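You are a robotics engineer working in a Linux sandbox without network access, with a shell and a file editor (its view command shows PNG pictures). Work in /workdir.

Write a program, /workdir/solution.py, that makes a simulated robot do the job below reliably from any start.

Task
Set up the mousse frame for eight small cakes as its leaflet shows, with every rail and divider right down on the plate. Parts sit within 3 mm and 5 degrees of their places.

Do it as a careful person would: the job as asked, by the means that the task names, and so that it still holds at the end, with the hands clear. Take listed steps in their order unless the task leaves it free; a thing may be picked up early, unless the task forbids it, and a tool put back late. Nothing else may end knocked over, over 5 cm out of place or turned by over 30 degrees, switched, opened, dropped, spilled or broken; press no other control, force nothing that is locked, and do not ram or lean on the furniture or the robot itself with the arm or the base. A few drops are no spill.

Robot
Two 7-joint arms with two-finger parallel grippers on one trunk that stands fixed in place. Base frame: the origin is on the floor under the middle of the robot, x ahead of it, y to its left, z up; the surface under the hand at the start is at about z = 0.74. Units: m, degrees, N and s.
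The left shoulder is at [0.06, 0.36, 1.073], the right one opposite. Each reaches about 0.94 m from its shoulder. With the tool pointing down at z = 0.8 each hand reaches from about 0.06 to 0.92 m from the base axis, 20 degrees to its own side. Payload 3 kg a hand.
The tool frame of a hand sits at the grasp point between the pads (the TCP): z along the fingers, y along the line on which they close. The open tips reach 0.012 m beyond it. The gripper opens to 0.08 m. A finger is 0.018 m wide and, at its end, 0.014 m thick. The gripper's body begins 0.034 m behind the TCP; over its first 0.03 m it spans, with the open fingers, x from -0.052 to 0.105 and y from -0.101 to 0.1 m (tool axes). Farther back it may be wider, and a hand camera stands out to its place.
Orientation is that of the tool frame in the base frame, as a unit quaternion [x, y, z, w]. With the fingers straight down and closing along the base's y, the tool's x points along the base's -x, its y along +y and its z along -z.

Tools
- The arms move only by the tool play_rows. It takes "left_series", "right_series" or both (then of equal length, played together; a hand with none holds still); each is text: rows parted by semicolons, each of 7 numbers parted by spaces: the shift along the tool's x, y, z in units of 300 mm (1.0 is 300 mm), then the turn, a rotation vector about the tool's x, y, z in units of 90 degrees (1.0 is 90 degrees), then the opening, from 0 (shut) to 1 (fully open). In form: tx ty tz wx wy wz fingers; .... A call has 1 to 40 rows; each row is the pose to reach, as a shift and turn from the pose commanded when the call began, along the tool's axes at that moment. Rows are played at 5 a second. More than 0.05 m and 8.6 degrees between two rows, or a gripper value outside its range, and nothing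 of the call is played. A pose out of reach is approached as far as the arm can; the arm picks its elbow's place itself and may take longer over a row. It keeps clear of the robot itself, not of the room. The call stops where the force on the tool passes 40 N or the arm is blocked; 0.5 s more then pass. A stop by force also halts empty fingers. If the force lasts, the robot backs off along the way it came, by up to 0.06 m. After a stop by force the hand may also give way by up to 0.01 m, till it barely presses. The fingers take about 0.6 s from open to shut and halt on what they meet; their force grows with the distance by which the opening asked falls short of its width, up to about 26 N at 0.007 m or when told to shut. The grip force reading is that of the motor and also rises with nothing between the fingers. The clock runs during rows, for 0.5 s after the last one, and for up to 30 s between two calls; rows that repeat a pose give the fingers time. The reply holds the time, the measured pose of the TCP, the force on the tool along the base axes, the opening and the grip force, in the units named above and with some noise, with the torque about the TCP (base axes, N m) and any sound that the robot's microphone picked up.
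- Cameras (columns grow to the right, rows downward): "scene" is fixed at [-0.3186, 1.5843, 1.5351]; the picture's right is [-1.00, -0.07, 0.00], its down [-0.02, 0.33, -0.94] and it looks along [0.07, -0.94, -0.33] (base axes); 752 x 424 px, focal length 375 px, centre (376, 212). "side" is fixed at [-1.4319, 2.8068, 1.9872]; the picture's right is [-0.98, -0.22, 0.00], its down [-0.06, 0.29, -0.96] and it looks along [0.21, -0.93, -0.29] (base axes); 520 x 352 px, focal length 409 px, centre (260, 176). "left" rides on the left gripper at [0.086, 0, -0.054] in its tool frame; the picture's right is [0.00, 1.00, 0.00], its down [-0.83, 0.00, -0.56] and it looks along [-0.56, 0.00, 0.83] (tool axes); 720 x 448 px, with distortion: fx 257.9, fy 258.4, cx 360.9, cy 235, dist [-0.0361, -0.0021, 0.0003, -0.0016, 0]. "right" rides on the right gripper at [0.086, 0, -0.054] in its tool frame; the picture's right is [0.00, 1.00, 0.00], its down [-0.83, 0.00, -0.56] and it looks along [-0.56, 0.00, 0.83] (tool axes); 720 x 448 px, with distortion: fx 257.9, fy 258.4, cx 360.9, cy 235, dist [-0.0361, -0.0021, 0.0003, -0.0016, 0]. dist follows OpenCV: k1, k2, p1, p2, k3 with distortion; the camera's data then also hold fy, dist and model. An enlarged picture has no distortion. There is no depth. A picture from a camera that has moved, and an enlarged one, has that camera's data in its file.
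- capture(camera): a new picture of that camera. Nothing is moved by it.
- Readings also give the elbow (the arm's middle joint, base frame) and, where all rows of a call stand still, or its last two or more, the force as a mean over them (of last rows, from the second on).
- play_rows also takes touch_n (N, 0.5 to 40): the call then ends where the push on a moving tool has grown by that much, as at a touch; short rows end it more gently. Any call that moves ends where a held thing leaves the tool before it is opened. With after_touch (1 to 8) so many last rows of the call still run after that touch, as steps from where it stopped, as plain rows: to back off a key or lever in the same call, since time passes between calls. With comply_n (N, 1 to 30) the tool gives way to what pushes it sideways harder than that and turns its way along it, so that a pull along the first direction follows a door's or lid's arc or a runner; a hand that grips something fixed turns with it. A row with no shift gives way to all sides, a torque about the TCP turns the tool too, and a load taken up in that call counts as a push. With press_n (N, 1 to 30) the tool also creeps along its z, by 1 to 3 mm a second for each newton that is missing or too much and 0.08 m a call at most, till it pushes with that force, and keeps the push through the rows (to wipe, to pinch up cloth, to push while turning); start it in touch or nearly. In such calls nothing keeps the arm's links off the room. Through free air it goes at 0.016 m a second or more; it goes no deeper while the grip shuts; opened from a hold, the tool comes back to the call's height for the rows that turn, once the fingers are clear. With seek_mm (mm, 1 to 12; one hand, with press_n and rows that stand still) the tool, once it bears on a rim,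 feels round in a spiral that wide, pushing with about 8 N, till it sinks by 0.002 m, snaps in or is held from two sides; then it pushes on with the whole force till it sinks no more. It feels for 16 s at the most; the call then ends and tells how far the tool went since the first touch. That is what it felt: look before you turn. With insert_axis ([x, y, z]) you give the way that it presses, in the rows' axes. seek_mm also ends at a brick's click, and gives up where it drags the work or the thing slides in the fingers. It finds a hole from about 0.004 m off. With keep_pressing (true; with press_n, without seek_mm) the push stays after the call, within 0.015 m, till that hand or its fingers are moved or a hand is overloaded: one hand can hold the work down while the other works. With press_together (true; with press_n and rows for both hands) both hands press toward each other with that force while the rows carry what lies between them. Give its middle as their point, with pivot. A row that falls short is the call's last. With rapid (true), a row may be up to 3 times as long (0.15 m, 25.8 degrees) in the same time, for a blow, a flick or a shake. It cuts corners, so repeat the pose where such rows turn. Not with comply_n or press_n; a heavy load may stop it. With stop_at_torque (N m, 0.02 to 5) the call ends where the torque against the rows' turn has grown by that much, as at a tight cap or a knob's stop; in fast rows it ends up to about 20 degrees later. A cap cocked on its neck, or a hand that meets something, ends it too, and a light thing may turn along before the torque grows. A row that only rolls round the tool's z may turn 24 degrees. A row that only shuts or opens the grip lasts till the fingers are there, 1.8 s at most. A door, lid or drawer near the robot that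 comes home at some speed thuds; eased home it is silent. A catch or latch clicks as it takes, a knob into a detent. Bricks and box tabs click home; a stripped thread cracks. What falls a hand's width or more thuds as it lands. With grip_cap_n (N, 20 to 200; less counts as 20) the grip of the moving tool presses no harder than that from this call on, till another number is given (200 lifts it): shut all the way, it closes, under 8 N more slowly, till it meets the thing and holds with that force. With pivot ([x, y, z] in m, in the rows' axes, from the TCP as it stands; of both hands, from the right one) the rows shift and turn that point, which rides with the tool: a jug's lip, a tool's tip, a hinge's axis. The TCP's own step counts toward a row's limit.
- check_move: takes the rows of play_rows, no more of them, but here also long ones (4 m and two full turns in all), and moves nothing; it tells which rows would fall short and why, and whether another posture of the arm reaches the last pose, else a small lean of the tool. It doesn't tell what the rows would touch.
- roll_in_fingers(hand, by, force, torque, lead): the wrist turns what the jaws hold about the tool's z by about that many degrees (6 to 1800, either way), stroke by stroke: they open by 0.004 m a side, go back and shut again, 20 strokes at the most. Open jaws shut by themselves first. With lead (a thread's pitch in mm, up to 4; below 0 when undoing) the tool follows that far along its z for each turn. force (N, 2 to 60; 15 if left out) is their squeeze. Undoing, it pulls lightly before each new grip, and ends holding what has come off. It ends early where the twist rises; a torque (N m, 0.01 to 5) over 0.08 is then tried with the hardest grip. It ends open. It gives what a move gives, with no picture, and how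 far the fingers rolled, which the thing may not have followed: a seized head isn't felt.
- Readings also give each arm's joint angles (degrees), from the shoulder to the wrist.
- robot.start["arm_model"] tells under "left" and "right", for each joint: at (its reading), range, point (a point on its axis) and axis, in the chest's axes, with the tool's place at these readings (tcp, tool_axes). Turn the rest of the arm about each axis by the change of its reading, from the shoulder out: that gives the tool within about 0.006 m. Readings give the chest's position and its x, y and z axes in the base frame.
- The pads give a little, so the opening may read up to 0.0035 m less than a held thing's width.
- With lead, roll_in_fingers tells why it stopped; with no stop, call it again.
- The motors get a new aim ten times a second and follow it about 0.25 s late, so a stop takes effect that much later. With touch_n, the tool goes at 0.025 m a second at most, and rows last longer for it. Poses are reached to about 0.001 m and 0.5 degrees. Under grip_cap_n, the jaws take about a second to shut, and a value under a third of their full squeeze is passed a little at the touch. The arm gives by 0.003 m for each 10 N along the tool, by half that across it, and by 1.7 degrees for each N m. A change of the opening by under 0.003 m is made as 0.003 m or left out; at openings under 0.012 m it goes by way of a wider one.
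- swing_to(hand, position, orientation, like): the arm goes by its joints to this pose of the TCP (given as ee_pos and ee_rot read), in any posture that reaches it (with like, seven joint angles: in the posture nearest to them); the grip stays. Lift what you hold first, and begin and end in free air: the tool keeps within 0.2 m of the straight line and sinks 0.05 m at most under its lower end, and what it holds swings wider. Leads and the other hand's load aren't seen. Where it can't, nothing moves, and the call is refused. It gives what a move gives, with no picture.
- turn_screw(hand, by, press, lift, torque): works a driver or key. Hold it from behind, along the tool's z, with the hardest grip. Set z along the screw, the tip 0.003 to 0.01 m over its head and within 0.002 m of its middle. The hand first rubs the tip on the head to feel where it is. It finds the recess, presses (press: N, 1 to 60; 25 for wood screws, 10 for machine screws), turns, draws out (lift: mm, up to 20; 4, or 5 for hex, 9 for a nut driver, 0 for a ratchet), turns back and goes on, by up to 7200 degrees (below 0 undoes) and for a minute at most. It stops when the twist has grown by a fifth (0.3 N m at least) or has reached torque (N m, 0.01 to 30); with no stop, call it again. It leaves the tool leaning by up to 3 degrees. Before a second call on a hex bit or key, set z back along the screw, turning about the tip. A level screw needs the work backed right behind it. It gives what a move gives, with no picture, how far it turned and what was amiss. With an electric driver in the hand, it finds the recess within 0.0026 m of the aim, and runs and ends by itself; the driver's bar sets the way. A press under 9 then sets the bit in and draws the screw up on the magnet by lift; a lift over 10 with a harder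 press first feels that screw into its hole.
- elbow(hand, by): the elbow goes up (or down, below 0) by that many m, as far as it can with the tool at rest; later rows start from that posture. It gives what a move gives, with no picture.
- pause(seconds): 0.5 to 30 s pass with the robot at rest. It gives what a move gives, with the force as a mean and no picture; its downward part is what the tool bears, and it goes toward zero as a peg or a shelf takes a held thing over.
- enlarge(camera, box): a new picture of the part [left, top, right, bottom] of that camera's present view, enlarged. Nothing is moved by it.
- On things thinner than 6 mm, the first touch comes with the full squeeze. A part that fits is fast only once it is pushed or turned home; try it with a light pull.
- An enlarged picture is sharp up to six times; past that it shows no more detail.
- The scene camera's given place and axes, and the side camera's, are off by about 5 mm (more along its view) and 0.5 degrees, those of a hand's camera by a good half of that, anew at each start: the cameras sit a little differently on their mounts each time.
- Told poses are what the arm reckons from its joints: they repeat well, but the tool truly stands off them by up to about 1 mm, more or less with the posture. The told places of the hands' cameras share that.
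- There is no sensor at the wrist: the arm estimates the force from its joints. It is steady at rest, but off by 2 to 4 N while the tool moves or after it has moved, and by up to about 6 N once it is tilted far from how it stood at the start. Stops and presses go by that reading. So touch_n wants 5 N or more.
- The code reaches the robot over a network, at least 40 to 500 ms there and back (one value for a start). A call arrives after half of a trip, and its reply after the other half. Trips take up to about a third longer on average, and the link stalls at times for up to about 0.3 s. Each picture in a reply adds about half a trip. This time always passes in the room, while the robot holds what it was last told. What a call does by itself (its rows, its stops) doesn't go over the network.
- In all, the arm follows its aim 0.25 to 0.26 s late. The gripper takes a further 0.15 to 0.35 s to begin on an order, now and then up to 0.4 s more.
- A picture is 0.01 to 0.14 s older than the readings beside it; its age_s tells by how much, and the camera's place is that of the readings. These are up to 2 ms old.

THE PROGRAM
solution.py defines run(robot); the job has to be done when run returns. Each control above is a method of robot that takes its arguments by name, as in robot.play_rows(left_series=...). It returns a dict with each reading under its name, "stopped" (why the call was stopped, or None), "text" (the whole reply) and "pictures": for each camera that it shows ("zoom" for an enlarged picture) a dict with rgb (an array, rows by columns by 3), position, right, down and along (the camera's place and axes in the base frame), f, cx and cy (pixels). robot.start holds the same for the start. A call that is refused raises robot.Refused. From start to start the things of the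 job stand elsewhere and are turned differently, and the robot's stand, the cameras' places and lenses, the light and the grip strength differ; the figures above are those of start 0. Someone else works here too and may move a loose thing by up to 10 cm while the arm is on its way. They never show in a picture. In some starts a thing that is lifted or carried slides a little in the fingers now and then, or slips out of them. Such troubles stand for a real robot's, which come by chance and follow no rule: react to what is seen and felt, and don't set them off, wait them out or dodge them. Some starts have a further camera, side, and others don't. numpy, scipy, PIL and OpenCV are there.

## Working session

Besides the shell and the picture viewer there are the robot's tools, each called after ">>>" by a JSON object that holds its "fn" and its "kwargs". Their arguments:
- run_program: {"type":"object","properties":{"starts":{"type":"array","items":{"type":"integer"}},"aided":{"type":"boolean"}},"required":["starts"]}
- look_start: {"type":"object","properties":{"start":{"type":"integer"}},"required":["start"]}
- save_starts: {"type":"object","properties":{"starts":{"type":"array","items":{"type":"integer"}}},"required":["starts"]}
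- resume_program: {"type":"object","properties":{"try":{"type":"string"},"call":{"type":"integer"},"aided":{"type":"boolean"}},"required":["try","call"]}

Start 0 reads:
time_s: 0.0
left_ee_pos: [0.5944, 0.1988, 1.0925]
left_ee_rot: [-0.001, 1.0, 0.0, 0.0]
left_wrist_force: [0.0, 0.0, 0.0]
left_ft_torque: [0.0, 0.0, 0.0]
left_finger_gap: 0.08
left_finger_force: 0.1
left_joint angles: [11.5, 0.9, 5.4, 114.2, -0.1, 64.9, 16.9]
left_elbow: [0.1443, 0.3349, 1.3881]
right_ee_pos: [0.488, -0.2731, 1.0291]
right_ee_rot: [-0.001, 1.0, 0.0, 0.0]
right_wrist_force: [0.0, 0.0, 0.0]
right_ft_torque: [0.0, 0.0, 0.0]
right_finger_gap: 0.08
right_finger_force: 0.1
right_joint angles: [5.8, -16.2, 5.6, 142.8, 1.9, 53.4, 9.9]
right_elbow: [0.0498, -0.3531, 1.3989]
chest position: [0.0, 0.0001, 1.0729]
chest axes: [[1.0, 0.0004, 0.0], [-0.0004, 1.0, 0.0], [0.0, 0.0, 1.0]]
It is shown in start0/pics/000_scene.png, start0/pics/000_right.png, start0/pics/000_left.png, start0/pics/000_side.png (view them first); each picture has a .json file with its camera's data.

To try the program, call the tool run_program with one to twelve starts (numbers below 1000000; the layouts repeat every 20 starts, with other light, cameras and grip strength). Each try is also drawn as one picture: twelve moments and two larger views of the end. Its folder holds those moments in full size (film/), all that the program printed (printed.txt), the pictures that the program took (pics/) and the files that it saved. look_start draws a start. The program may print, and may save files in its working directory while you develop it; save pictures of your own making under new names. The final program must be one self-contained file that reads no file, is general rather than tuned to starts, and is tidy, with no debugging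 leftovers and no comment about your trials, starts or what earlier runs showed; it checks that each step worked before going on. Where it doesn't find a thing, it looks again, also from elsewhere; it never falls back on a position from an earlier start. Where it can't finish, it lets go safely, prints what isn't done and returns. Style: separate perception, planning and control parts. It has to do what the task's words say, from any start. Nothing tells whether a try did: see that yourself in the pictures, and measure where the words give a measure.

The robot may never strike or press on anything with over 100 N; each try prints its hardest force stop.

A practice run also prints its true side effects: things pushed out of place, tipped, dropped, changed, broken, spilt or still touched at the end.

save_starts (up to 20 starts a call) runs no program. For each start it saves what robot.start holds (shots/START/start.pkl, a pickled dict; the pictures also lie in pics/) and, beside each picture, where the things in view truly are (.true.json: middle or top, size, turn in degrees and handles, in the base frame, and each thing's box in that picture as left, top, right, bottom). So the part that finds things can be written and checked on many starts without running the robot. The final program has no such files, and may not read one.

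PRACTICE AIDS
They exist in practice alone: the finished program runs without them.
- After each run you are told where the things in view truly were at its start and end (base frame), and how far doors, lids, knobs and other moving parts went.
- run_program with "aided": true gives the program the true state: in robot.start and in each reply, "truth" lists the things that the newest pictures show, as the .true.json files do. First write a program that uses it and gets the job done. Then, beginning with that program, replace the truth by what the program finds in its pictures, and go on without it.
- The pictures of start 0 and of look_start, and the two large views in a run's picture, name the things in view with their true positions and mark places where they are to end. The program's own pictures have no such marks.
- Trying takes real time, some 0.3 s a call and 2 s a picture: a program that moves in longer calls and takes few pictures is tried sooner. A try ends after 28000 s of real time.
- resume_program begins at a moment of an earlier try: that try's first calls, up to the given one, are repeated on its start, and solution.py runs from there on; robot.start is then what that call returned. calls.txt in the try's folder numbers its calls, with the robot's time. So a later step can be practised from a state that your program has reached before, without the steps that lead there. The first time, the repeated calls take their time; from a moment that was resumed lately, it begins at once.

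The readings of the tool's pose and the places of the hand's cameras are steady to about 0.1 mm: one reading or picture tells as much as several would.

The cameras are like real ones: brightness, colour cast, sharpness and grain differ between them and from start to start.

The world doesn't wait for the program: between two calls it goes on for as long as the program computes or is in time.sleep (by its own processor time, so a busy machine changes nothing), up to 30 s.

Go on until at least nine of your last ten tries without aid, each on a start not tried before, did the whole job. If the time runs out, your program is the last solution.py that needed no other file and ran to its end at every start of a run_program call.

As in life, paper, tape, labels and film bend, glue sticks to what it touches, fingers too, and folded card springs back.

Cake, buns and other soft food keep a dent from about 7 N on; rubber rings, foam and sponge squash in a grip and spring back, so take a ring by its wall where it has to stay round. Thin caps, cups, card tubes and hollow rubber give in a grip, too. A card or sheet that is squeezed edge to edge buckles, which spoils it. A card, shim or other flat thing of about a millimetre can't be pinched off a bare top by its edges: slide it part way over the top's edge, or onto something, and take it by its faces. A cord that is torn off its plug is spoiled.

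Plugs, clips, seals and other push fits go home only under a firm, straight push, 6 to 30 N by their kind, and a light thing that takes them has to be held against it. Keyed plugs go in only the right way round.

```bash
cd /workdir && ls -laR . | head -50 && cat start0/pics/*.json && nproc && free -g && python3 -c "import cv2, numpy, scipy, sys; print(cv2.__version__, numpy.__version__, scipy.__version__, sys.version)"
```

```text
.:
total 16
drwxr-xr-x  4 agent agent 4096 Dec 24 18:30 .
drwxr-xr-x 22 root  root  4096 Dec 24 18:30 ..
drwxr-xr-x  2 agent agent 4096 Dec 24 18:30 pics
drwxr-xr-x  3 agent agent 4096 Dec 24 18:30 start0

./pics:
total 8
drwxr-xr-x 2 agent agent 4096 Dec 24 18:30 .
drwxr-xr-x 4 agent agent 4096 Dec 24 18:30 ..

./start0:
total 12
drwxr-xr-x 3 agent agent 4096 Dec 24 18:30 .
drwxr-xr-x 4 agent agent 4096 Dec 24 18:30 ..
drwxr-xr-x 2 agent agent 4096 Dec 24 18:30 pics

./start0/pics:
total 1592
drwxr-xr-x 2 agent agent   4096 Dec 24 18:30 .
drwxr-xr-x 3 agent agent   4096 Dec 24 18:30 ..
-rw-r--r-- 1 agent agent    274 Jan  1  1970 000_left.json
-rw-r--r-- 1 agent agent 398982 Jan  1  1970 000_left.png
-rw-r--r-- 1 agent agent    274 Jan  1  1970 000_right.json
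-rw-r--r-- 1 agent agent 482379 Jan  1  1970 000_right.png
-rw-r--r-- 1 agent agent    200 Jan  1  1970 000_scene.json
-rw-r--r-- 1 agent agent 413909 Jan  1  1970 000_scene.png
-rw-r--r-- 1 agent agent    198 Jan  1  1970 000_side.json
-rw-r--r-- 1 agent agent 302596 Jan  1  1970 000_side.png
{"position": [0.5081, 0.1987, 1.1465], "right": [-0.0013, 1.0, 0.0004], "down": [0.8268, 0.0009, 0.5624], "along": [0.5624, 0.001, -0.8268], "f": 257.9, "cx": 360.9, "cy": 235.0, "fy": 258.4, "dist": [-0.0361, -0.0021, 0.0003, -0.0016, 0], "model": "radial", "age_s": 0.092}{"position": [0.4021, -0.2736, 1.084], "right": [-0.0024, 1.0, 0.0008], "down": [0.8272, 0.0015, 0.5618], "along": [0.5618, 0.002, -0.8272], "f": 257.9, "cx": 360.9, "cy": 235.0, "fy": 258.4, "dist": [-0.0361, -0.0021, 0.0003, -0.0016, 0], "model": "radial", "age_s": 0.094}{"position": [-0.3186, 1.5843, 1.5351], "right": [-0.9973, -0.0731, 0.0], "down": [-0.0243, 0.3314, -0.9432], "along": [0.0689, -0.9407, -0.3323], "f": 374.8, "cx": 376.0, "cy": 212.0, "age_s": 0.074}{"position": [-1.4319, 2.8068, 1.9872], "right": [-0.9759, -0.2183, 0.0], "down": [-0.064, 0.2863, -0.956], "along": [0.2087, -0.9329, -0.2933], "f": 408.6, "cx": 260.0, "cy": 176.0, "age_s": 0.082}2
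               total        used        free      shared  buff/cache   available
Mem:               3           0           3           0           0           3
Swap:              0           0           0
4.12.0 2.3.5 1.16.1 3.13.15 (main, Aug  5 2026, 12:25:43) [GCC 15.3.0]
```

View /workdir/start0/pics/000_scene.png

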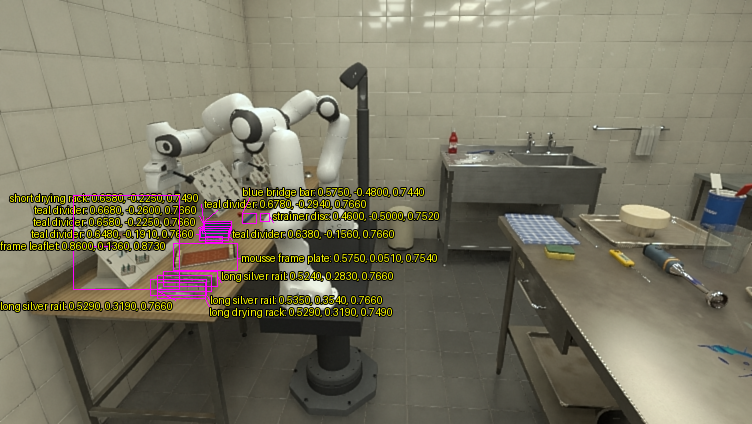

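View /workdir/start0/pics/000_right.png

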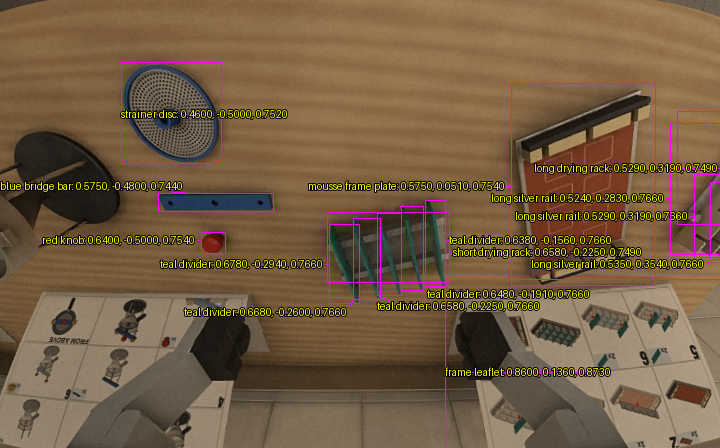

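View /workdir/start0/pics/000_left.png

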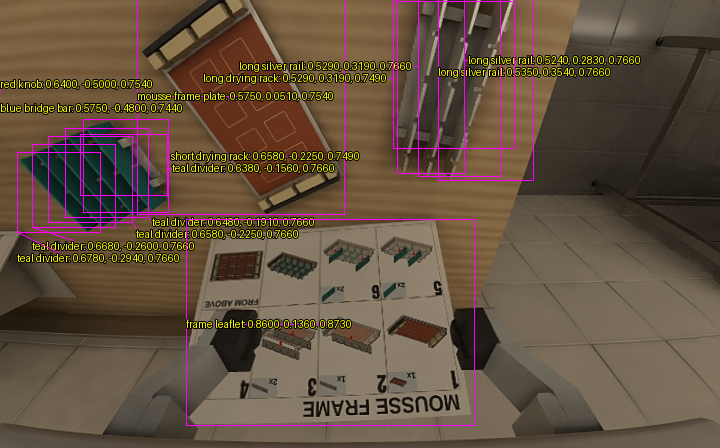

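View /workdir/start0/pics/000_side.png

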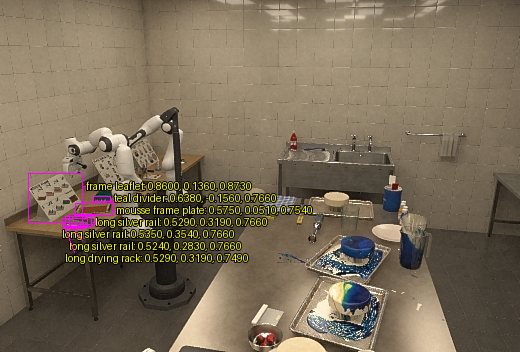

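>>> {"fn": "save_starts", "kwargs": {"starts": [0,1,2,3,4,5,6,7,8,9,10,11,12,13,14,15,16,17,18,19]}}

```text
shots/0: start.pkl, pics/000_scene.true.json, pics/000_right.true.json, pics/000_left.true.json, pics/000_side.true.json
shots/1: start.pkl, pics/000_scene.true.json, pics/000_right.true.json, pics/000_left.true.json, pics/000_side.true.json
shots/2: start.pkl, pics/000_scene.true.json, pics/000_right.true.json, pics/000_left.true.json, pics/000_side.true.json
shots/3: start.pkl, pics/000_scene.true.json, pics/000_right.true.json, pics/000_left.true.json, pics/000_side.true.json
shots/4: start.pkl, pics/000_scene.true.json, pics/000_right.true.json, pics/000_left.true.json, pics/000_side.true.json
shots/5: start.pkl, pics/000_scene.true.json, pics/000_right.true.json, pics/000_left.true.json, pics/000_side.true.json
shots/6: start.pkl, pics/000_scene.true.json, pics/000_right.true.json, pics/000_left.true.json, pics/000_side.true.json
shots/7: start.pkl, pics/000_scene.true.json, pics/000_right.true.json, pics/000_left.true.json, pics/000_side.true.json
shots/8: start.pkl, pics/000_scene.true.json, pics/000_right.true.json, pics/000_left.true.json, pics/000_side.true.json
shots/9: start.pkl, pics/000_scene.true.json, pics/000_right.true.json, pics/000_left.true.json, pics/000_side.true.json
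shots/10: start.pkl, pics/000_scene.true.json, pics/000_right.true.json, pics/000_left.true.json, pics/000_side.true.json
shots/11: start.pkl, pics/000_scene.true.json, pics/000_right.true.json, pics/000_left.true.json, pics/000_side.true.json
shots/12: start.pkl, pics/000_scene.true.json, pics/000_right.true.json, pics/000_left.true.json, pics/000_side.true.json
shots/13: start.pkl, pics/000_scene.true.json, pics/000_right.true.json, pics/000_left.true.json, pics/000_side.true.json
shots/14: start.pkl, pics/000_scene.true.json, pics/000_right.true.json, pics/000_left.true.json, pics/000_side.true.json
shots/15: start.pkl, pics/000_scene.true.json, pics/000_right.true.json, pics/000_left.true.json, pics/000_side.true.json
shots/16: start.pkl, pics/000_scene.true.json, pics/000_right.true.json, pics/000_left.true.json, pics/000_side.true.json
shots/17: start.pkl, pics/000_scene.true.json, pics/000_right.true.json, pics/000_left.true.json, pics/000_side.true.json
shots/18: start.pkl, pics/000_scene.true.json, pics/000_right.true.json, pics/000_left.true.json, pics/000_side.true.json
shots/19: start.pkl, pics/000_scene.true.json, pics/000_right.true.json, pics/000_left.true.json, pics/000_side.true.json
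```

```bash
cd /workdir && ls shots/0 shots/0/pics && cat shots/0/pics/000_left.true.json && python3 -c "
import pickle
d=pickle.load(open('shots/0/start.pkl','rb'))
for k,v in d.items():
    if k=='pictures':
        for c,p in v.items(): print(c,{a:(b if a!='rgb' else b.shape) for a,b in p.items()})
    else: print(k,':',v)
"
```

```text
shots/0:
pics
start.pkl

shots/0/pics:
000_left.json
000_left.png
000_left.true.json
000_right.json
000_right.png
000_right.true.json
000_scene.json
000_scene.png
000_scene.true.json
000_side.json
000_side.png
000_side.true.json
{"time_s": 0.0, "things": [{"name": "mousse frame plate", "centre": [0.575, 0.051, 0.754], "size": [0.264, 0.152, 0.029], "yaw": -155.0, "tilt": 0, "foot_top_z": [0.74, 0.769], "box": [137, -19, 344, 214]}, {"name": "long silver rail", "centre": [0.535, 0.354, 0.766], "size": [0.24, 0.004, 0.04], "yaw": -9.0, "tilt": 0, "foot_top_z": [0.746, 0.786], "box": [438, -39, 533, 180]}, {"name": "long silver rail", "centre": [0.529, 0.319, 0.766], "size": [0.24, 0.004, 0.04], "yaw": -9.0, "tilt": 0, "foot_top_z": [0.746, 0.786], "box": [418, -46, 500, 176]}, {"name": "long silver rail", "centre": [0.524, 0.283, 0.766], "size": [0.24, 0.004, 0.04], "yaw": -9.0, "tilt": 0, "foot_top_z": [0.746, 0.786], "box": [397, -47, 464, 173]}, {"name": "teal divider", "centre": [0.638, -0.156, 0.766], "size": [0.136, 0.004, 0.04], "yaw": 16.0, "tilt": 0, "foot_top_z": [0.746, 0.786], "box": [83, 119, 168, 212]}, {"name": "teal divider", "centre": [0.648, -0.191, 0.766], "size": [0.136, 0.004, 0.04], "yaw": 16.0, "tilt": 0, "foot_top_z": [0.746, 0.786], "box": [65, 128, 148, 217]}, {"name": "teal divider", "centre": [0.658, -0.225, 0.766], "size": [0.136, 0.004, 0.04], "yaw": 16.0, "tilt": 0, "foot_top_z": [0.746, 0.786], "box": [48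, 136, 132, 222]}, {"name": "teal divider", "centre": [0.668, -0.26, 0.766], "size": [0.136, 0.004, 0.04], "yaw": 16.0, "tilt": 0, "foot_top_z": [0.746, 0.786], "box": [32, 144, 115, 227]}, {"name": "teal divider", "centre": [0.678, -0.294, 0.766], "size": [0.136, 0.004, 0.04], "yaw": 16.0, "tilt": 0, "foot_top_z": [0.746, 0.786], "box": [17, 152, 100, 232]}, {"name": "short drying rack", "centre": [0.658, -0.225, 0.749], "size": [0.18, 0.08, 0.018], "yaw": -74.0, "tilt": 0, "foot_top_z": [0.74, 0.758], "box": [80, 134, 167, 195]}, {"name": "blue bridge bar", "centre": [0.575, -0.48, 0.744], "size": [0.16, 0.024, 0.009], "yaw": -90.0, "tilt": 0, "foot_top_z": [0.74, 0.749], "box": [-45, 122, -4, 145]}, {"name": "strainer disc", "centre": [0.46, -0.5, 0.752], "size": [0.11, 0.11, 0.024], "yaw": -90.0, "tilt": 0, "foot_top_z": [0.74, 0.764]}, {"name": "long drying rack", "centre": [0.529, 0.319, 0.749], "size": [0.108, 0.156, 0.018], "yaw": -99.0, "tilt": 0, "foot_top_z": [0.74, 0.758], "box": [393, 1, 514, 148]}, {"name": "frame leaflet", "centre": [0.86, 0.136, 0.873], "size": [0.42, 0.193, 0.265], "yaw": -85.0, "tilt": 0, "foot_top_z": [0.74, 1.005], "box": [186, 219, 474, 425]}, {"name": "red knob", "centre": [0.64, -0.5, 0.754], "size": [0.03, 0.03, 0.028], "yaw": 90.0, "tilt": 0, "foot_top_z": [0.74, 0.768], "box": [-48, 166, -22, 185]}]}stopped : None
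text : time_s: 0.0
left_ee_pos: [0.5944, 0.1988, 1.0925]
left_ee_rot: [-0.001, 1.0, 0.0, 0.0]
left_wrist_force: [0.0, 0.0, 0.0]
left_ft_torque: [0.0, 0.0, 0.0]
left_finger_gap: 0.08
left_finger_force: 0.1
left_joint angles: [11.5, 0.9, 5.4, 114.2, -0.1, 64.9, 16.9]
left_elbow: [0.1443, 0.3349, 1.3881]
right_ee_pos: [0.488, -0.2731, 1.0291]
right_ee_rot: [-0.001, 1.0, 0.0, 0.0]
right_wrist_force: [0.0, 0.0, 0.0]
right_ft_torque: [0.0, 0.0, 0.0]
right_finger_gap: 0.08
right_finger_force: 0.1
right_joint angles: [5.8, -16.2, 5.6, 142.8, 1.9, 53.4, 9.9]
right_elbow: [0.0498, -0.3531, 1.3989]
chest position: [0.0, 0.0001, 1.0729]
chest axes: [[1.0, 0.0004, 0.0], [-0.0004, 1.0, 0.0], [0.0, 0.0, 1.0]]
time_s : 0.0
left_ee_pos : [0.5944, 0.1988, 1.0925]
left_ee_rot : [-0.001, 1.0, 0.0, 0.0]
left_wrist_force : [0.0, 0.0, 0.0]
left_ft_torque : [0.0, 0.0, 0.0]
left_finger_gap : 0.08
left_finger_force : 0.1
left_joint angles : [11.5, 0.9, 5.4, 114.2, -0.1, 64.9, 16.9]
left_elbow : [0.1443, 0.3349, 1.3881]
right_ee_pos : [0.488, -0.2731, 1.0291]
right_ee_rot : [-0.001, 1.0, 0.0, 0.0]
right_wrist_force : [0.0, 0.0, 0.0]
right_ft_torque : [0.0, 0.0, 0.0]
right_finger_gap : 0.08
right_finger_force : 0.1
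right_joint angles : [5.8, -16.2, 5.6, 142.8, 1.9, 53.4, 9.9]
right_elbow : [0.0498, -0.3531, 1.3989]
chest position : [0.0, 0.0001, 1.0729]
chest axes : [[1.0, 0.0004, 0.0], [-0.0004, 1.0, 0.0], [0.0, 0.0, 1.0]]
scene {'position': array([-0.3186,  1.5843,  1.5351]), 'right': array([-0.9973, -0.0731,  0.    ]), 'down': array([-0.0243,  0.3314, -0.9432]), 'along': array([ 0.0689, -0.9407, -0.3323]), 'f': 374.8, 'cx': 376.0, 'cy': 212.0, 'age_s': 0.074, 'rgb': (424, 752, 3)}
right {'position': array([ 0.4021, -0.2736,  1.084 ]), 'right': array([-2.4e-03,  1.0e+00,  8.0e-04]), 'down': array([0.8272, 0.0015, 0.5618]), 'along': array([ 0.5618,  0.002 , -0.8272]), 'f': 257.9, 'cx': 360.9, 'cy': 235.0, 'fy': 258.4, 'dist': array([-0.0361, -0.0021,  0.0003, -0.0016,  0.    ]), 'model': 'radial', 'age_s': 0.094, 'rgb': (448, 720, 3)}
left {'position': array([0.5081, 0.1987, 1.1465]), 'right': array([-1.3e-03,  1.0e+00,  4.0e-04]), 'down': array([0.8268, 0.0009, 0.5624]), 'along': array([ 0.5624,  0.001 , -0.8268]), 'f': 257.9, 'cx': 360.9, 'cy': 235.0, 'fy': 258.4, 'dist': array([-0.0361, -0.0021,  0.0003, -0.0016,  0.    ]), 'model': 'radial', 'age_s': 0.092, 'rgb': (448, 720, 3)}
side {'position': array([-1.4319,  2.8068,  1.9872]), 'right': array([-0.9759, -0.2183,  0.    ]), 'down': array([-0.064 ,  0.2863, -0.956 ]), 'along': array([ 0.2087, -0.9329, -0.2933]), 'f': 408.6, 'cx': 260.0, 'cy': 176.0, 'age_s': 0.082, 'rgb': (352, 520, 3)}
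arm_model : {'left': {'at': [11.46, 0.91, 5.35, 114.18, -0.09, 64.91, 16.91], 'range': [[-164.0, 164.0], [-99.0, 99.0], [-164.0, 164.0], [6.0, 174.0], [-164.0, 164.0], [-33.0, 179.0], [-209.0, 119.0]], 'point': [[0.06, 0.36, 0.0], [0.06, 0.36, 0.0], [0.0649, 0.359, 0.316], [0.1439, 0.3351, 0.3147], [0.5102, 0.2243, 0.2266], [0.5102, 0.2243, 0.2266], [0.5944, 0.1988, 0.1195]], 'axis': [[0.0, 0.0, -1.0], [0.1987, 0.9801, 0.0], [-0.0156, 0.0032, -0.9999], [0.2893, 0.9572, -0.0015], [-0.8668, 0.2626, 0.424], [0.2899, 0.9571, 0.0], [0.0, 0.0, 1.0]], 'slides': [False, False, False, False, False, False, False], 'tcp': [0.5944, 0.1988, 0.0195], 'tool_axes': [[-1.0, -0.0009, 0.0], [-0.0009, 1.0, 0.0], [0.0, 0.0, -1.0]]}, 'right': {'at': [5.76, -16.21, 5.57, 142.83, 1.95, 53.38, 9.86], 'range': [[-164.0, 164.0], [-99.0, 99.0], [-164.0, 164.0], [6.0, 174.0], [-164.0, 164.0], [-33.0, 179.0], [-209.0, 119.0]], 'point': [[0.06, -0.36, 0.0], [0.06, -0.36, 0.0], [-0.0278, -0.3689, 0.3034], [0.0498, -0.353, 0.3264], [0.4012, -0.2885, 0.1632], [0.4012, -0.2885, 0.1632], [0.4878, -0.2733, 0.0561]], 'axis': [[0.0, 0.0, 1.0], [-0.1003, 0.995, 0.0], [-0.2778, -0.028, 0.9602], [-0.1926, 0.9809, -0.0271], [0.79, 0.1386, -0.5972], [-0.1727, 0.985, 0.0002], [-0.0008, 0.0, -1.0]], 'slides': [False, False, False, False, False, False, False], 'tcp': [0.4878, -0.2733, -0.0439], 'tool_axes': [[-1.0, -0.0015, 0.0008], [-0.0015, 1.0, 0.0], [-0.0008, 0.0, -1.0]]}}
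```

```bash
cd /workdir && python3 -c "
import pickle, json, glob
for s in range(20):
    d=pickle.load(open(f'shots/{s}/start.pkl','rb'))
    print('== start',s, list(d['pictures']), d['left_ee_pos'], d['left_ee_rot'], d['right_ee_pos'], d['right_ee_rot'], d['chest position'])
    print('   ', [(c, p['rgb'].shape[:2], p['f']) for c,p in d['pictures'].items()])
    seen={}
    for f in glob.glob(f'shots/{s}/pics/*.true.json'):
        for t in json.load(open(f))['things']:
            seen[(t['name'],tuple(t['centre']))]=t
    cnt={}
    for k in sorted(seen):
        t=seen[k]
        cnt[t['name']]=cnt.get(t['name'],0)+1
        if 'rail' in t['name'] or 'divider' in t['name']:
            if cnt[t['name']]>1: continue
        print('     ',t['name'],t['centre'],t['size'],t['yaw'],t['foot_top_z'][0])
    print('     ',{k:v for k,v in cnt.items() if v>1})
"
```

```text
== start 0 ['scene', 'right', 'left', 'side'] [0.5944, 0.1988, 1.0925] [-0.001, 1.0, 0.0, 0.0] [0.488, -0.2731, 1.0291] [-0.001, 1.0, 0.0, 0.0] [0.0, 0.0001, 1.0729]
    [('scene', (424, 752), 374.8), ('right', (448, 720), 257.9), ('left', (448, 720), 257.9), ('side', (352, 520), 408.6)]
      blue bridge bar [0.575, -0.48, 0.744] [0.16, 0.024, 0.009] -90.0 0.74
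      frame leaflet [0.86, 0.136, 0.873] [0.42, 0.193, 0.265] -85.0 0.74
      long drying rack [0.529, 0.319, 0.749] [0.108, 0.156, 0.018] -99.0 0.74
      long silver rail [0.524, 0.283, 0.766] [0.24, 0.004, 0.04] -9.0 0.746
      mousse frame plate [0.575, 0.051, 0.754] [0.264, 0.152, 0.029] -155.0 0.74
      red knob [0.64, -0.5, 0.754] [0.03, 0.03, 0.028] 90.0 0.74
      short drying rack [0.658, -0.225, 0.749] [0.18, 0.08, 0.018] -74.0 0.74
      strainer disc [0.46, -0.5, 0.752] [0.11, 0.11, 0.024] -90.0 0.74
      teal divider [0.638, -0.156, 0.766] [0.136, 0.004, 0.04] 16.0 0.746
      {'long silver rail': 3, 'teal divider': 5}
== start 1 ['scene', 'right', 'left', 'side'] [0.549, 0.2292, 0.9991] [0.0, 1.0, 0.0, 0.0] [0.5046, -0.2399, 1.0048] [0.0, 1.0, 0.0, 0.0] [0.0001, 0.0001, 1.073]
    [('scene', (424, 752), 219.2), ('right', (448, 720), 257.9), ('left', (448, 720), 257.9), ('side', (352, 520), 255.4)]
      blue bridge bar [0.475, -0.43, 0.744] [0.16, 0.024, 0.009] -90.0 0.74
      frame leaflet [0.793, 0.076, 0.873] [0.42, 0.193, 0.265] -95.0 0.74
      long drying rack [0.383, 0.29, 0.749] [0.108, 0.156, 0.018] -65.0 0.74
      long silver rail [0.368, 0.322, 0.766] [0.24, 0.004, 0.04] 25.0 0.746
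      mousse frame plate [0.435, 0.083, 0.754] [0.264, 0.152, 0.029] 5.0 0.74
      red knob [0.54, -0.45, 0.754] [0.03, 0.03, 0.028] 90.0 0.74
      short drying rack [0.551, -0.132, 0.749] [0.18, 0.08, 0.018] -54.0 0.74
      strainer disc [0.36, -0.45, 0.752] [0.11, 0.11, 0.024] -90.0 0.74
      teal divider [0.508, -0.075, 0.766] [0.136, 0.004, 0.04] 36.0 0.746
      {'long silver rail': 3, 'teal divider': 5}
== start 2 ['scene', 'right', 'left', 'side'] [0.4988, 0.2313, 1.0911] [0.0, 1.0, 0.0, 0.001] [0.5259, -0.2595, 1.0281] [0.002, 1.0, 0.001, -0.001] [0.0001, -0.0, 1.0729]
    [('scene', (424, 752), 389.9), ('right', (448, 720), 257.9), ('left', (448, 720), 257.9), ('side', (352, 520), 247.7)]
      blue bridge bar [0.475, -0.48, 0.744] [0.16, 0.024, 0.009] -90.0 0.74
      frame leaflet [0.776, -0.017, 0.873] [0.42, 0.193, 0.265] -83.0 0.74
      long drying rack [0.513, 0.339, 0.749] [0.108, 0.156, 0.018] -111.0 0.74
      long silver rail [0.5, 0.306, 0.766] [0.24, 0.004, 0.04] -21.0 0.746
      mousse frame plate [0.465, 0.077, 0.754] [0.264, 0.152, 0.029] -27.0 0.74
      red knob [0.54, -0.5, 0.754] [0.03, 0.03, 0.028] 90.0 0.74
      short drying rack [0.413, -0.169, 0.749] [0.18, 0.08, 0.018] -89.0 0.74
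      strainer disc [0.36, -0.5, 0.752] [0.11, 0.11, 0.024] -90.0 0.74
      teal divider [0.411, -0.097, 0.766] [0.136, 0.004, 0.04] 1.0 0.746
      {'long silver rail': 3, 'teal divider': 5}
== start 3 ['scene', 'right', 'left', 'side'] [0.5028, 0.1368, 0.992] [0.002, 1.0, -0.002, 0.0] [0.5177, -0.3218, 0.9905] [-0.001, 1.0, 0.0, 0.0] [0.0002, -0.0001, 1.0729]
    [('scene', (424, 752), 582.5), ('right', (448, 720), 257.9), ('left', (448, 720), 257.9), ('side', (352, 520), 263.3)]
      blue bridge bar [0.525, -0.48, 0.744] [0.16, 0.024, 0.009] -90.0 0.74
      frame leaflet [0.789, 0.115, 0.873] [0.42, 0.193, 0.265] -92.0 0.74
      glaze depositor [0.455, -0.69, 0.842] [0.148, 0.21, 0.205] -90.0 0.74
      long drying rack [0.469, 0.238, 0.749] [0.108, 0.156, 0.018] -85.0 0.74
      long silver rail [0.466, 0.274, 0.766] [0.24, 0.004, 0.04] 5.0 0.746
      mousse frame plate [0.496, 0.049, 0.754] [0.264, 0.152, 0.029] -172.0 0.74
      red knob [0.59, -0.5, 0.754] [0.03, 0.03, 0.028] 90.0 0.74
      short drying rack [0.543, -0.177, 0.749] [0.18, 0.08, 0.018] -64.0 0.74
      strainer disc [0.41, -0.5, 0.752] [0.11, 0.11, 0.024] -90.0 0.74
      teal divider [0.512, -0.113, 0.766] [0.136, 0.004, 0.04] 26.0 0.746
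      {'long silver rail': 3, 'teal divider': 5}
== start 4 ['scene', 'right', 'left', 'side'] [0.6048, 0.2165, 1.0224] [0.0, 1.0, 0.0, 0.0] [0.5796, -0.2521, 0.9942] [0.0, 1.0, 0.0, 0.0] [-0.0, 0.0001, 1.073]
    [('scene', (424, 752), 404.1), ('right', (448, 720), 257.9), ('left', (448, 720), 257.9), ('side', (352, 520), 360.6)]
      blue bridge bar [0.575, -0.48, 0.744] [0.16, 0.024, 0.009] -90.0 0.74
      frame leaflet [0.81, -0.073, 0.873] [0.42, 0.193, 0.265] -96.0 0.74
      long drying rack [0.624, 0.335, 0.749] [0.108, 0.156, 0.018] -100.0 0.74
      long silver rail [0.618, 0.299, 0.766] [0.24, 0.004, 0.04] -10.0 0.746
      mousse frame plate [0.499, 0.056, 0.754] [0.264, 0.152, 0.029] 97.0 0.74
      red knob [0.64, -0.5, 0.754] [0.03, 0.03, 0.028] 90.0 0.74
      short drying rack [0.442, -0.21, 0.749] [0.18, 0.08, 0.018] -90.0 0.74
      strainer disc [0.46, -0.5, 0.752] [0.11, 0.11, 0.024] -90.0 0.74
      teal divider [0.442, -0.282, 0.766] [0.136, 0.004, 0.04] 0.0 0.746
      {'long silver rail': 3, 'teal divider': 5}
== start 5 ['scene', 'right', 'left', 'side'] [0.5462, 0.1556, 1.0207] [-0.001, 1.0, 0.0, 0.0] [0.5035, -0.2686, 1.0613] [-0.001, 1.0, 0.0, -0.001] [-0.0001, -0.0, 1.073]
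    [('scene', (424, 752), 582.5), ('right', (448, 720), 257.9), ('left', (448, 720), 257.9), ('side', (352, 520), 438.0)]
      blue bridge bar [0.475, -0.48, 0.744] [0.16, 0.024, 0.009] -90.0 0.74
      frame leaflet [0.758, -0.068, 0.873] [0.42, 0.193, 0.265] -83.0 0.74
      long drying rack [0.426, 0.319, 0.749] [0.108, 0.156, 0.018] -73.0 0.74
      long silver rail [0.416, 0.353, 0.766] [0.24, 0.004, 0.04] 17.0 0.746
      mousse frame plate [0.536, 0.062, 0.754] [0.264, 0.152, 0.029] 93.0 0.74
      red knob [0.54, -0.5, 0.754] [0.03, 0.03, 0.028] 90.0 0.74
      short drying rack [0.368, -0.187, 0.749] [0.18, 0.08, 0.018] -64.0 0.74
      strainer disc [0.36, -0.5, 0.752] [0.11, 0.11, 0.024] -90.0 0.74
      teal divider [0.337, -0.122, 0.766] [0.136, 0.004, 0.04] 26.0 0.746
      {'long silver rail': 3, 'teal divider': 5}
== start 6 ['scene', 'right', 'left', 'side'] [0.5739, 0.3079, 1.0915] [0.0, 1.0, 0.0, 0.0] [0.4782, -0.0797, 1.0456] [-0.001, 1.0, 0.0, 0.0] [-0.0003, -0.0001, 1.0731]
    [('scene', (424, 752), 395.4), ('right', (448, 720), 257.9), ('left', (448, 720), 257.9), ('side', (352, 520), 457.2)]
      blue bridge bar [0.475, -0.38, 0.744] [0.16, 0.024, 0.009] -90.0 0.74
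      frame leaflet [0.764, 0.185, 0.873] [0.42, 0.193, 0.265] -104.0 0.74
      long drying rack [0.395, 0.409, 0.749] [0.108, 0.156, 0.018] -119.0 0.74
      long silver rail [0.377, 0.377, 0.766] [0.24, 0.004, 0.04] -29.0 0.746
      mousse frame plate [0.436, 0.165, 0.754] [0.264, 0.152, 0.029] -27.0 0.74
      red knob [0.54, -0.4, 0.754] [0.03, 0.03, 0.028] 90.0 0.74
      short drying rack [0.374, -0.12, 0.749] [0.18, 0.08, 0.018] -125.0 0.74
      teal divider [0.333, -0.179, 0.766] [0.136, 0.004, 0.04] -35.0 0.746
      {'long silver rail': 3, 'teal divider': 5}
== start 7 ['scene', 'right', 'left', 'side'] [0.5511, 0.1392, 1.0409] [-0.001, 1.0, 0.0, 0.0] [0.5184, -0.3098, 0.985] [0.0, 1.0, 0.0, -0.001] [-0.0001, -0.0001, 1.0728]
    [('scene', (424, 752), 478.1), ('right', (448, 720), 257.9), ('left', (448, 720), 257.9), ('side', (352, 520), 340.5)]
      blue bridge bar [0.575, -0.48, 0.744] [0.16, 0.024, 0.009] -90.0 0.74
      frame leaflet [0.801, -0.02, 0.873] [0.42, 0.193, 0.265] -82.0 0.74
      glaze depositor [0.505, -0.69, 0.842] [0.148, 0.21, 0.205] -90.0 0.74
      long drying rack [0.61, 0.279, 0.749] [0.108, 0.156, 0.018] -84.0 0.74
      long silver rail [0.606, 0.315, 0.766] [0.24, 0.004, 0.04] 6.0 0.746
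      mousse frame plate [0.504, 0.056, 0.754] [0.264, 0.152, 0.029] -24.0 0.74
      red knob [0.64, -0.5, 0.754] [0.03, 0.03, 0.028] 90.0 0.74
      short drying rack [0.499, -0.231, 0.749] [0.18, 0.08, 0.018] -89.0 0.74
      strainer disc [0.46, -0.5, 0.752] [0.11, 0.11, 0.024] -90.0 0.74
      teal divider [0.498, -0.195, 0.766] [0.136, 0.004, 0.04] 1.0 0.746
      {'long silver rail': 3, 'teal divider': 5}
== start 8 ['scene', 'right', 'left', 'side'] [0.5739, 0.3048, 1.066] [-0.001, 1.0, 0.0, 0.0] [0.6078, -0.2217, 1.0712] [0.0, 1.0, 0.0, 0.0] [-0.0001, -0.0, 1.0731]
    [('scene', (424, 752), 363.5), ('right', (448, 720), 257.9), ('left', (448, 720), 257.9), ('side', (352, 520), 387.1)]
      blue bridge bar [0.475, -0.43, 0.744] [0.16, 0.024, 0.009] -90.0 0.74
      frame leaflet [0.734, 0.199, 0.873] [0.42, 0.193, 0.265] -87.0 0.74
      long drying rack [0.434, 0.389, 0.749] [0.108, 0.156, 0.018] -110.0 0.74
      long silver rail [0.422, 0.355, 0.766] [0.24, 0.004, 0.04] -20.0 0.746
      mousse frame plate [0.457, 0.145, 0.754] [0.264, 0.152, 0.029] 18.0 0.74
      red knob [0.54, -0.45, 0.754] [0.03, 0.03, 0.028] 90.0 0.74
      short drying rack [0.564, -0.13, 0.749] [0.18, 0.08, 0.018] -59.0 0.74
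      teal divider [0.527, -0.068, 0.766] [0.136, 0.004, 0.04] 31.0 0.746
      {'long silver rail': 3, 'teal divider': 5}
== start 9 ['scene', 'right', 'left', 'side'] [0.521, 0.2446, 1.0079] [-0.001, 1.0, 0.0, 0.0] [0.5578, -0.2958, 1.0774] [0.001, 1.0, 0.0, 0.0] [-0.0001, -0.0, 1.0731]
    [('scene', (424, 752), 534.2), ('right', (448, 720), 257.9), ('left', (448, 720), 257.9), ('side', (352, 520), 285.1)]
      blue bridge bar [0.475, -0.43, 0.744] [0.16, 0.024, 0.009] -90.0 0.74
      frame leaflet [0.789, -0.003, 0.873] [0.42, 0.193, 0.265] -98.0 0.74
      long drying rack [0.45, 0.384, 0.749] [0.108, 0.156, 0.018] -74.0 0.74
      long silver rail [0.44, 0.419, 0.766] [0.24, 0.004, 0.04] 16.0 0.746
      mousse frame plate [0.474, 0.097, 0.754] [0.264, 0.152, 0.029] -99.0 0.74
      red knob [0.54, -0.45, 0.754] [0.03, 0.03, 0.028] 90.0 0.74
      short drying rack [0.456, -0.209, 0.749] [0.18, 0.08, 0.018] -81.0 0.74
      strainer disc [0.36, -0.45, 0.752] [0.11, 0.11, 0.024] -90.0 0.74
      teal divider [0.445, -0.138, 0.766] [0.136, 0.004, 0.04] 9.0 0.746
      {'long silver rail': 3, 'teal divider': 5}
== start 10 ['scene', 'right', 'left', 'side'] [0.5893, 0.3319, 1.0185] [0.0, 1.0, 0.0, -0.001] [0.5862, -0.2569, 1.0788] [0.0, 1.0, 0.0, 0.0] [0.0001, 0.0001, 1.073]
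    [('scene', (424, 752), 366.1), ('right', (448, 720), 257.9), ('left', (448, 720), 257.9), ('side', (352, 520), 357.1)]
      blue bridge bar [0.525, -0.43, 0.744] [0.16, 0.024, 0.009] -90.0 0.74
      frame leaflet [0.818, 0.031, 0.873] [0.42, 0.193, 0.265] -75.0 0.74
      long drying rack [0.561, 0.359, 0.749] [0.108, 0.156, 0.018] -69.0 0.74
      long silver rail [0.549, 0.392, 0.766] [0.24, 0.004, 0.04] 21.0 0.746
      mousse frame plate [0.557, 0.1, 0.754] [0.264, 0.152, 0.029] 82.0 0.74
      red knob [0.59, -0.45, 0.754] [0.03, 0.03, 0.028] 90.0 0.74
      short drying rack [0.454, -0.16, 0.749] [0.18, 0.08, 0.018] -52.0 0.74
      strainer disc [0.41, -0.45, 0.752] [0.11, 0.11, 0.024] -90.0 0.74
      teal divider [0.41, -0.103, 0.766] [0.136, 0.004, 0.04] 38.0 0.746
      {'long silver rail': 3, 'teal divider': 5}
== start 11 ['scene', 'right', 'left', 'side'] [0.4976, 0.1564, 1.035] [-0.001, 1.0, 0.0, -0.001] [0.4519, -0.2498, 0.9852] [0.0, 1.0, 0.0, 0.0] [-0.0001, 0.0, 1.073]
    [('scene', (424, 752), 224.8), ('right', (448, 720), 257.9), ('left', (448, 720), 257.9), ('side', (352, 520), 396.7)]
      blue bridge bar [0.525, -0.48, 0.744] [0.16, 0.024, 0.009] -90.0 0.74
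      frame leaflet [0.82, -0.025, 0.873] [0.42, 0.193, 0.265] -93.0 0.74
      long drying rack [0.521, 0.309, 0.749] [0.108, 0.156, 0.018] -89.0 0.74
      long silver rail [0.52, 0.345, 0.766] [0.24, 0.004, 0.04] 1.0 0.746
      mousse frame plate [0.493, 0.064, 0.754] [0.264, 0.152, 0.029] -15.0 0.74
      red knob [0.59, -0.5, 0.754] [0.03, 0.03, 0.028] 90.0 0.74
      short drying rack [0.53, -0.174, 0.749] [0.18, 0.08, 0.018] -125.0 0.74
      strainer disc [0.41, -0.5, 0.752] [0.11, 0.11, 0.024] -90.0 0.74
      teal divider [0.489, -0.234, 0.766] [0.136, 0.004, 0.04] -35.0 0.746
      {'long silver rail': 3, 'teal divider': 5}
== start 12 ['scene', 'right', 'left', 'side'] [0.4673, 0.2209, 1.0434] [0.001, 1.0, 0.001, 0.001] [0.4832, -0.2077, 1.0651] [0.0, 1.0, 0.0, 0.0] [0.0001, -0.0002, 1.0729]
    [('scene', (424, 752), 365.3), ('right', (448, 720), 257.9), ('left', (448, 720), 257.9), ('side', (352, 520), 470.7)]
      blue bridge bar [0.575, -0.48, 0.744] [0.16, 0.024, 0.009] -90.0 0.74
      long drying rack [0.512, 0.325, 0.749] [0.108, 0.156, 0.018] -60.0 0.74
      long silver rail [0.494, 0.356, 0.766] [0.24, 0.004, 0.04] 30.0 0.746
      mousse frame plate [0.584, 0.058, 0.754] [0.264, 0.152, 0.029] 51.0 0.74
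      short drying rack [0.65, -0.211, 0.749] [0.18, 0.08, 0.018] -96.0 0.74
      strainer disc [0.46, -0.5, 0.752] [0.11, 0.11, 0.024] -90.0 0.74
      teal divider [0.643, -0.283, 0.766] [0.136, 0.004, 0.04] -6.0 0.746
      {'long silver rail': 3, 'teal divider': 5}
== start 13 ['scene', 'right', 'left', 'side'] [0.4837, 0.0396, 0.997] [-0.001, 1.0, 0.0, 0.0] [0.5616, -0.4021, 1.0713] [0.0, 1.0, 0.0, 0.0] [0.0001, 0.0001, 1.0729]
    [('scene', (424, 752), 488.9), ('right', (448, 720), 257.9), ('left', (448, 720), 257.9), ('side', (352, 520), 483.6)]
      blue bridge bar [0.525, -0.58, 0.744] [0.16, 0.024, 0.009] -90.0 0.74
      frame leaflet [0.776, 0.064, 0.873] [0.42, 0.193, 0.265] -90.0 0.74
      long drying rack [0.532, 0.241, 0.749] [0.108, 0.156, 0.018] -70.0 0.74
      long silver rail [0.519, 0.275, 0.766] [0.24, 0.004, 0.04] 20.0 0.746
      mousse frame plate [0.461, -0.038, 0.754] [0.264, 0.152, 0.029] -41.0 0.74
      red knob [0.59, -0.6, 0.754] [0.03, 0.03, 0.028] 90.0 0.74
      short drying rack [0.477, -0.301, 0.749] [0.18, 0.08, 0.018] -81.0 0.74
      strainer disc [0.41, -0.6, 0.752] [0.11, 0.11, 0.024] -90.0 0.74
      teal divider [0.466, -0.23, 0.766] [0.136, 0.004, 0.04] 9.0 0.746
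      {'long silver rail': 3, 'teal divider': 5}
== start 14 ['scene', 'right', 'left', 'side'] [0.5152, 0.0653, 0.989] [0.0, 1.0, 0.0, 0.001] [0.5642, -0.3123, 1.002] [0.0, 1.0, 0.0, 0.0] [-0.0002, 0.0, 1.073]
    [('scene', (424, 752), 239.5), ('right', (448, 720), 257.9), ('left', (448, 720), 257.9), ('side', (352, 520), 324.7)]
      blue bridge bar [0.525, -0.53, 0.744] [0.16, 0.024, 0.009] -90.0 0.74
      frame leaflet [0.837, -0.012, 0.873] [0.42, 0.193, 0.265] -90.0 0.74
      long drying rack [0.554, 0.233, 0.749] [0.108, 0.156, 0.018] -81.0 0.74
      long silver rail [0.548, 0.269, 0.766] [0.24, 0.004, 0.04] 9.0 0.746
      mousse frame plate [0.484, 0.022, 0.754] [0.264, 0.152, 0.029] 176.0 0.74
      red knob [0.59, -0.55, 0.754] [0.03, 0.03, 0.028] 90.0 0.74
      short drying rack [0.531, -0.277, 0.749] [0.18, 0.08, 0.018] -92.0 0.74
      strainer disc [0.41, -0.55, 0.752] [0.11, 0.11, 0.024] -90.0 0.74
      teal divider [0.528, -0.349, 0.766] [0.136, 0.004, 0.04] -2.0 0.746
      {'long silver rail': 3, 'teal divider': 5}
== start 15 ['scene', 'right', 'left', 'side'] [0.5527, 0.1641, 1.0328] [0.0, 1.0, 0.0, 0.0] [0.6032, -0.3064, 1.0647] [-0.001, 1.0, 0.0, 0.0] [-0.0002, -0.0001, 1.0729]
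    [('scene', (424, 752), 405.9), ('right', (448, 720), 257.9), ('left', (448, 720), 257.9), ('side', (352, 520), 348.4)]
      blue bridge bar [0.475, -0.48, 0.744] [0.16, 0.024, 0.009] -90.0 0.74
      frame leaflet [0.757, 0.007, 0.873] [0.42, 0.193, 0.265] -81.0 0.74
      long drying rack [0.487, 0.339, 0.749] [0.108, 0.156, 0.018] -104.0 0.74
      long silver rail [0.478, 0.304, 0.766] [0.24, 0.004, 0.04] -14.0 0.746
      mousse frame plate [0.46, 0.059, 0.754] [0.264, 0.152, 0.029] 163.0 0.74
      red knob [0.54, -0.5, 0.754] [0.03, 0.03, 0.028] 90.0 0.74
      short drying rack [0.459, -0.246, 0.749] [0.18, 0.08, 0.018] -124.0 0.74
      strainer disc [0.36, -0.5, 0.752] [0.11, 0.11, 0.024] -90.0 0.74
      teal divider [0.419, -0.306, 0.766] [0.136, 0.004, 0.04] -34.0 0.746
      {'long silver rail': 3, 'teal divider': 5}
== start 16 ['scene', 'right', 'left', 'side'] [0.5952, 0.1384, 1.0814] [0.0, 1.0, 0.0, 0.0] [0.4867, -0.3043, 1.0273] [0.0, 1.0, 0.0, 0.0] [-0.0002, 0.0, 1.0729]
    [('scene', (424, 752), 442.6), ('right', (448, 720), 257.9), ('left', (448, 720), 257.9), ('side', (352, 520), 457.3)]
      blue bridge bar [0.475, -0.53, 0.744] [0.16, 0.024, 0.009] -90.0 0.74
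      frame leaflet [0.764, 0.119, 0.873] [0.42, 0.193, 0.265] -99.0 0.74
      long drying rack [0.494, 0.279, 0.749] [0.108, 0.156, 0.018] -108.0 0.74
      long silver rail [0.483, 0.244, 0.766] [0.24, 0.004, 0.04] -18.0 0.746
      mousse frame plate [0.433, 0.012, 0.754] [0.264, 0.152, 0.029] 39.0 0.74
      red knob [0.54, -0.55, 0.754] [0.03, 0.03, 0.028] 90.0 0.74
      short drying rack [0.376, -0.274, 0.749] [0.18, 0.08, 0.018] -123.0 0.74
      strainer disc [0.36, -0.55, 0.752] [0.11, 0.11, 0.024] -90.0 0.74
      teal divider [0.336, -0.334, 0.766] [0.136, 0.004, 0.04] -33.0 0.746
      {'long silver rail': 3, 'teal divider': 5}
== start 17 ['scene', 'right', 'left', 'side'] [0.6111, 0.1618, 1.0875] [-0.001, 1.0, -0.001, 0.001] [0.5079, -0.3592, 1.0602] [0.0, 1.0, 0.001, 0.0] [0.0002, -0.0, 1.0729]
    [('scene', (424, 752), 341.8), ('right', (448, 720), 257.9), ('left', (448, 720), 257.9), ('side', (352, 520), 348.5)]
      blue bridge bar [0.575, -0.53, 0.744] [0.16, 0.024, 0.009] -90.0 0.74
      frame leaflet [0.877, 0.106, 0.873] [0.42, 0.193, 0.265] -80.0 0.74
      long drying rack [0.582, 0.213, 0.749] [0.108, 0.156, 0.018] -120.0 0.74
      long silver rail [0.564, 0.182, 0.766] [0.24, 0.004, 0.04] -30.0 0.746
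      mousse frame plate [0.558, 0.021, 0.754] [0.264, 0.152, 0.029] -180.0 0.74
      red knob [0.64, -0.55, 0.754] [0.03, 0.03, 0.028] 90.0 0.74
      short drying rack [0.45, -0.241, 0.749] [0.18, 0.08, 0.018] -114.0 0.74
      strainer disc [0.46, -0.55, 0.752] [0.11, 0.11, 0.024] -90.0 0.74
      teal divider [0.42, -0.306, 0.766] [0.136, 0.004, 0.04] -24.0 0.746
      {'long silver rail': 3, 'teal divider': 5}
== start 18 ['scene', 'right', 'left', 'side'] [0.59, 0.1057, 1.0775] [0.0, 1.0, 0.0, 0.0] [0.476, -0.3353, 0.9875] [0.0, 1.0, 0.0, 0.0] [-0.0, 0.0, 1.073]
    [('scene', (424, 752), 293.8), ('right', (448, 720), 257.9), ('left', (448, 720), 257.9), ('side', (352, 520), 337.6)]
      blue bridge bar [0.625, -0.53, 0.744] [0.16, 0.024, 0.009] -90.0 0.74
      frame leaflet [0.862, -0.028, 0.873] [0.42, 0.193, 0.265] -76.0 0.74
      long drying rack [0.617, 0.295, 0.749] [0.108, 0.156, 0.018] -108.0 0.74
      long silver rail [0.606, 0.261, 0.766] [0.24, 0.004, 0.04] -18.0 0.746
      mousse frame plate [0.546, 0.022, 0.754] [0.264, 0.152, 0.029] 126.0 0.74
      red knob [0.69, -0.55, 0.754] [0.03, 0.03, 0.028] 90.0 0.74
      short drying rack [0.499, -0.265, 0.749] [0.18, 0.08, 0.018] -74.0 0.74
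      strainer disc [0.51, -0.55, 0.752] [0.11, 0.11, 0.024] -90.0 0.74
      teal divider [0.479, -0.196, 0.766] [0.136, 0.004, 0.04] 16.0 0.746
      {'long silver rail': 3, 'teal divider': 5}
== start 19 ['scene', 'right', 'left', 'side'] [0.579, 0.2418, 1.0811] [0.0, 1.0, -0.001, 0.0] [0.4974, -0.3028, 1.0607] [0.001, 1.0, 0.0, 0.0] [0.0, 0.0, 1.073]
    [('scene', (424, 752), 247.3), ('right', (448, 720), 257.9), ('left', (448, 720), 257.9), ('side', (352, 520), 389.7)]
      frame leaflet [0.885, 0.23, 0.873] [0.42, 0.193, 0.265] -38.0 0.74
      long drying rack [0.519, 0.241, 0.749] [0.108, 0.156, 0.018] -64.0 0.74
      long silver rail [0.503, 0.274, 0.766] [0.24, 0.004, 0.04] 26.0 0.746
      mousse frame plate [0.595, 0.009, 0.754] [0.264, 0.152, 0.029] 24.0 0.74
      teal divider [0.776, -0.095, 0.766] [0.136, 0.004, 0.04] 10.0 0.746
      {'long silver rail': 3, 'teal divider': 5}
```

```bash
cd /workdir && mkdir -p dev && python3 -c "
import cv2, numpy as np
for k in range(0,20,4):
    rows=[]
    for s in range(k,k+4):
        r=cv2.imread(f'shots/{s}/pics/000_right.png'); l=cv2.imread(f'shots/{s}/pics/000_left.png')
        im=np.hstack([l[::-1,::-1],r[::-1,::-1]]).copy()
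        cv2.putText(im,str(s),(10,30),0,1,(0,255,255),2)
        rows.append(im)
    cv2.imwrite(f'dev/m{k}.png',np.vstack(rows))
"
```

```text
(no output)
```

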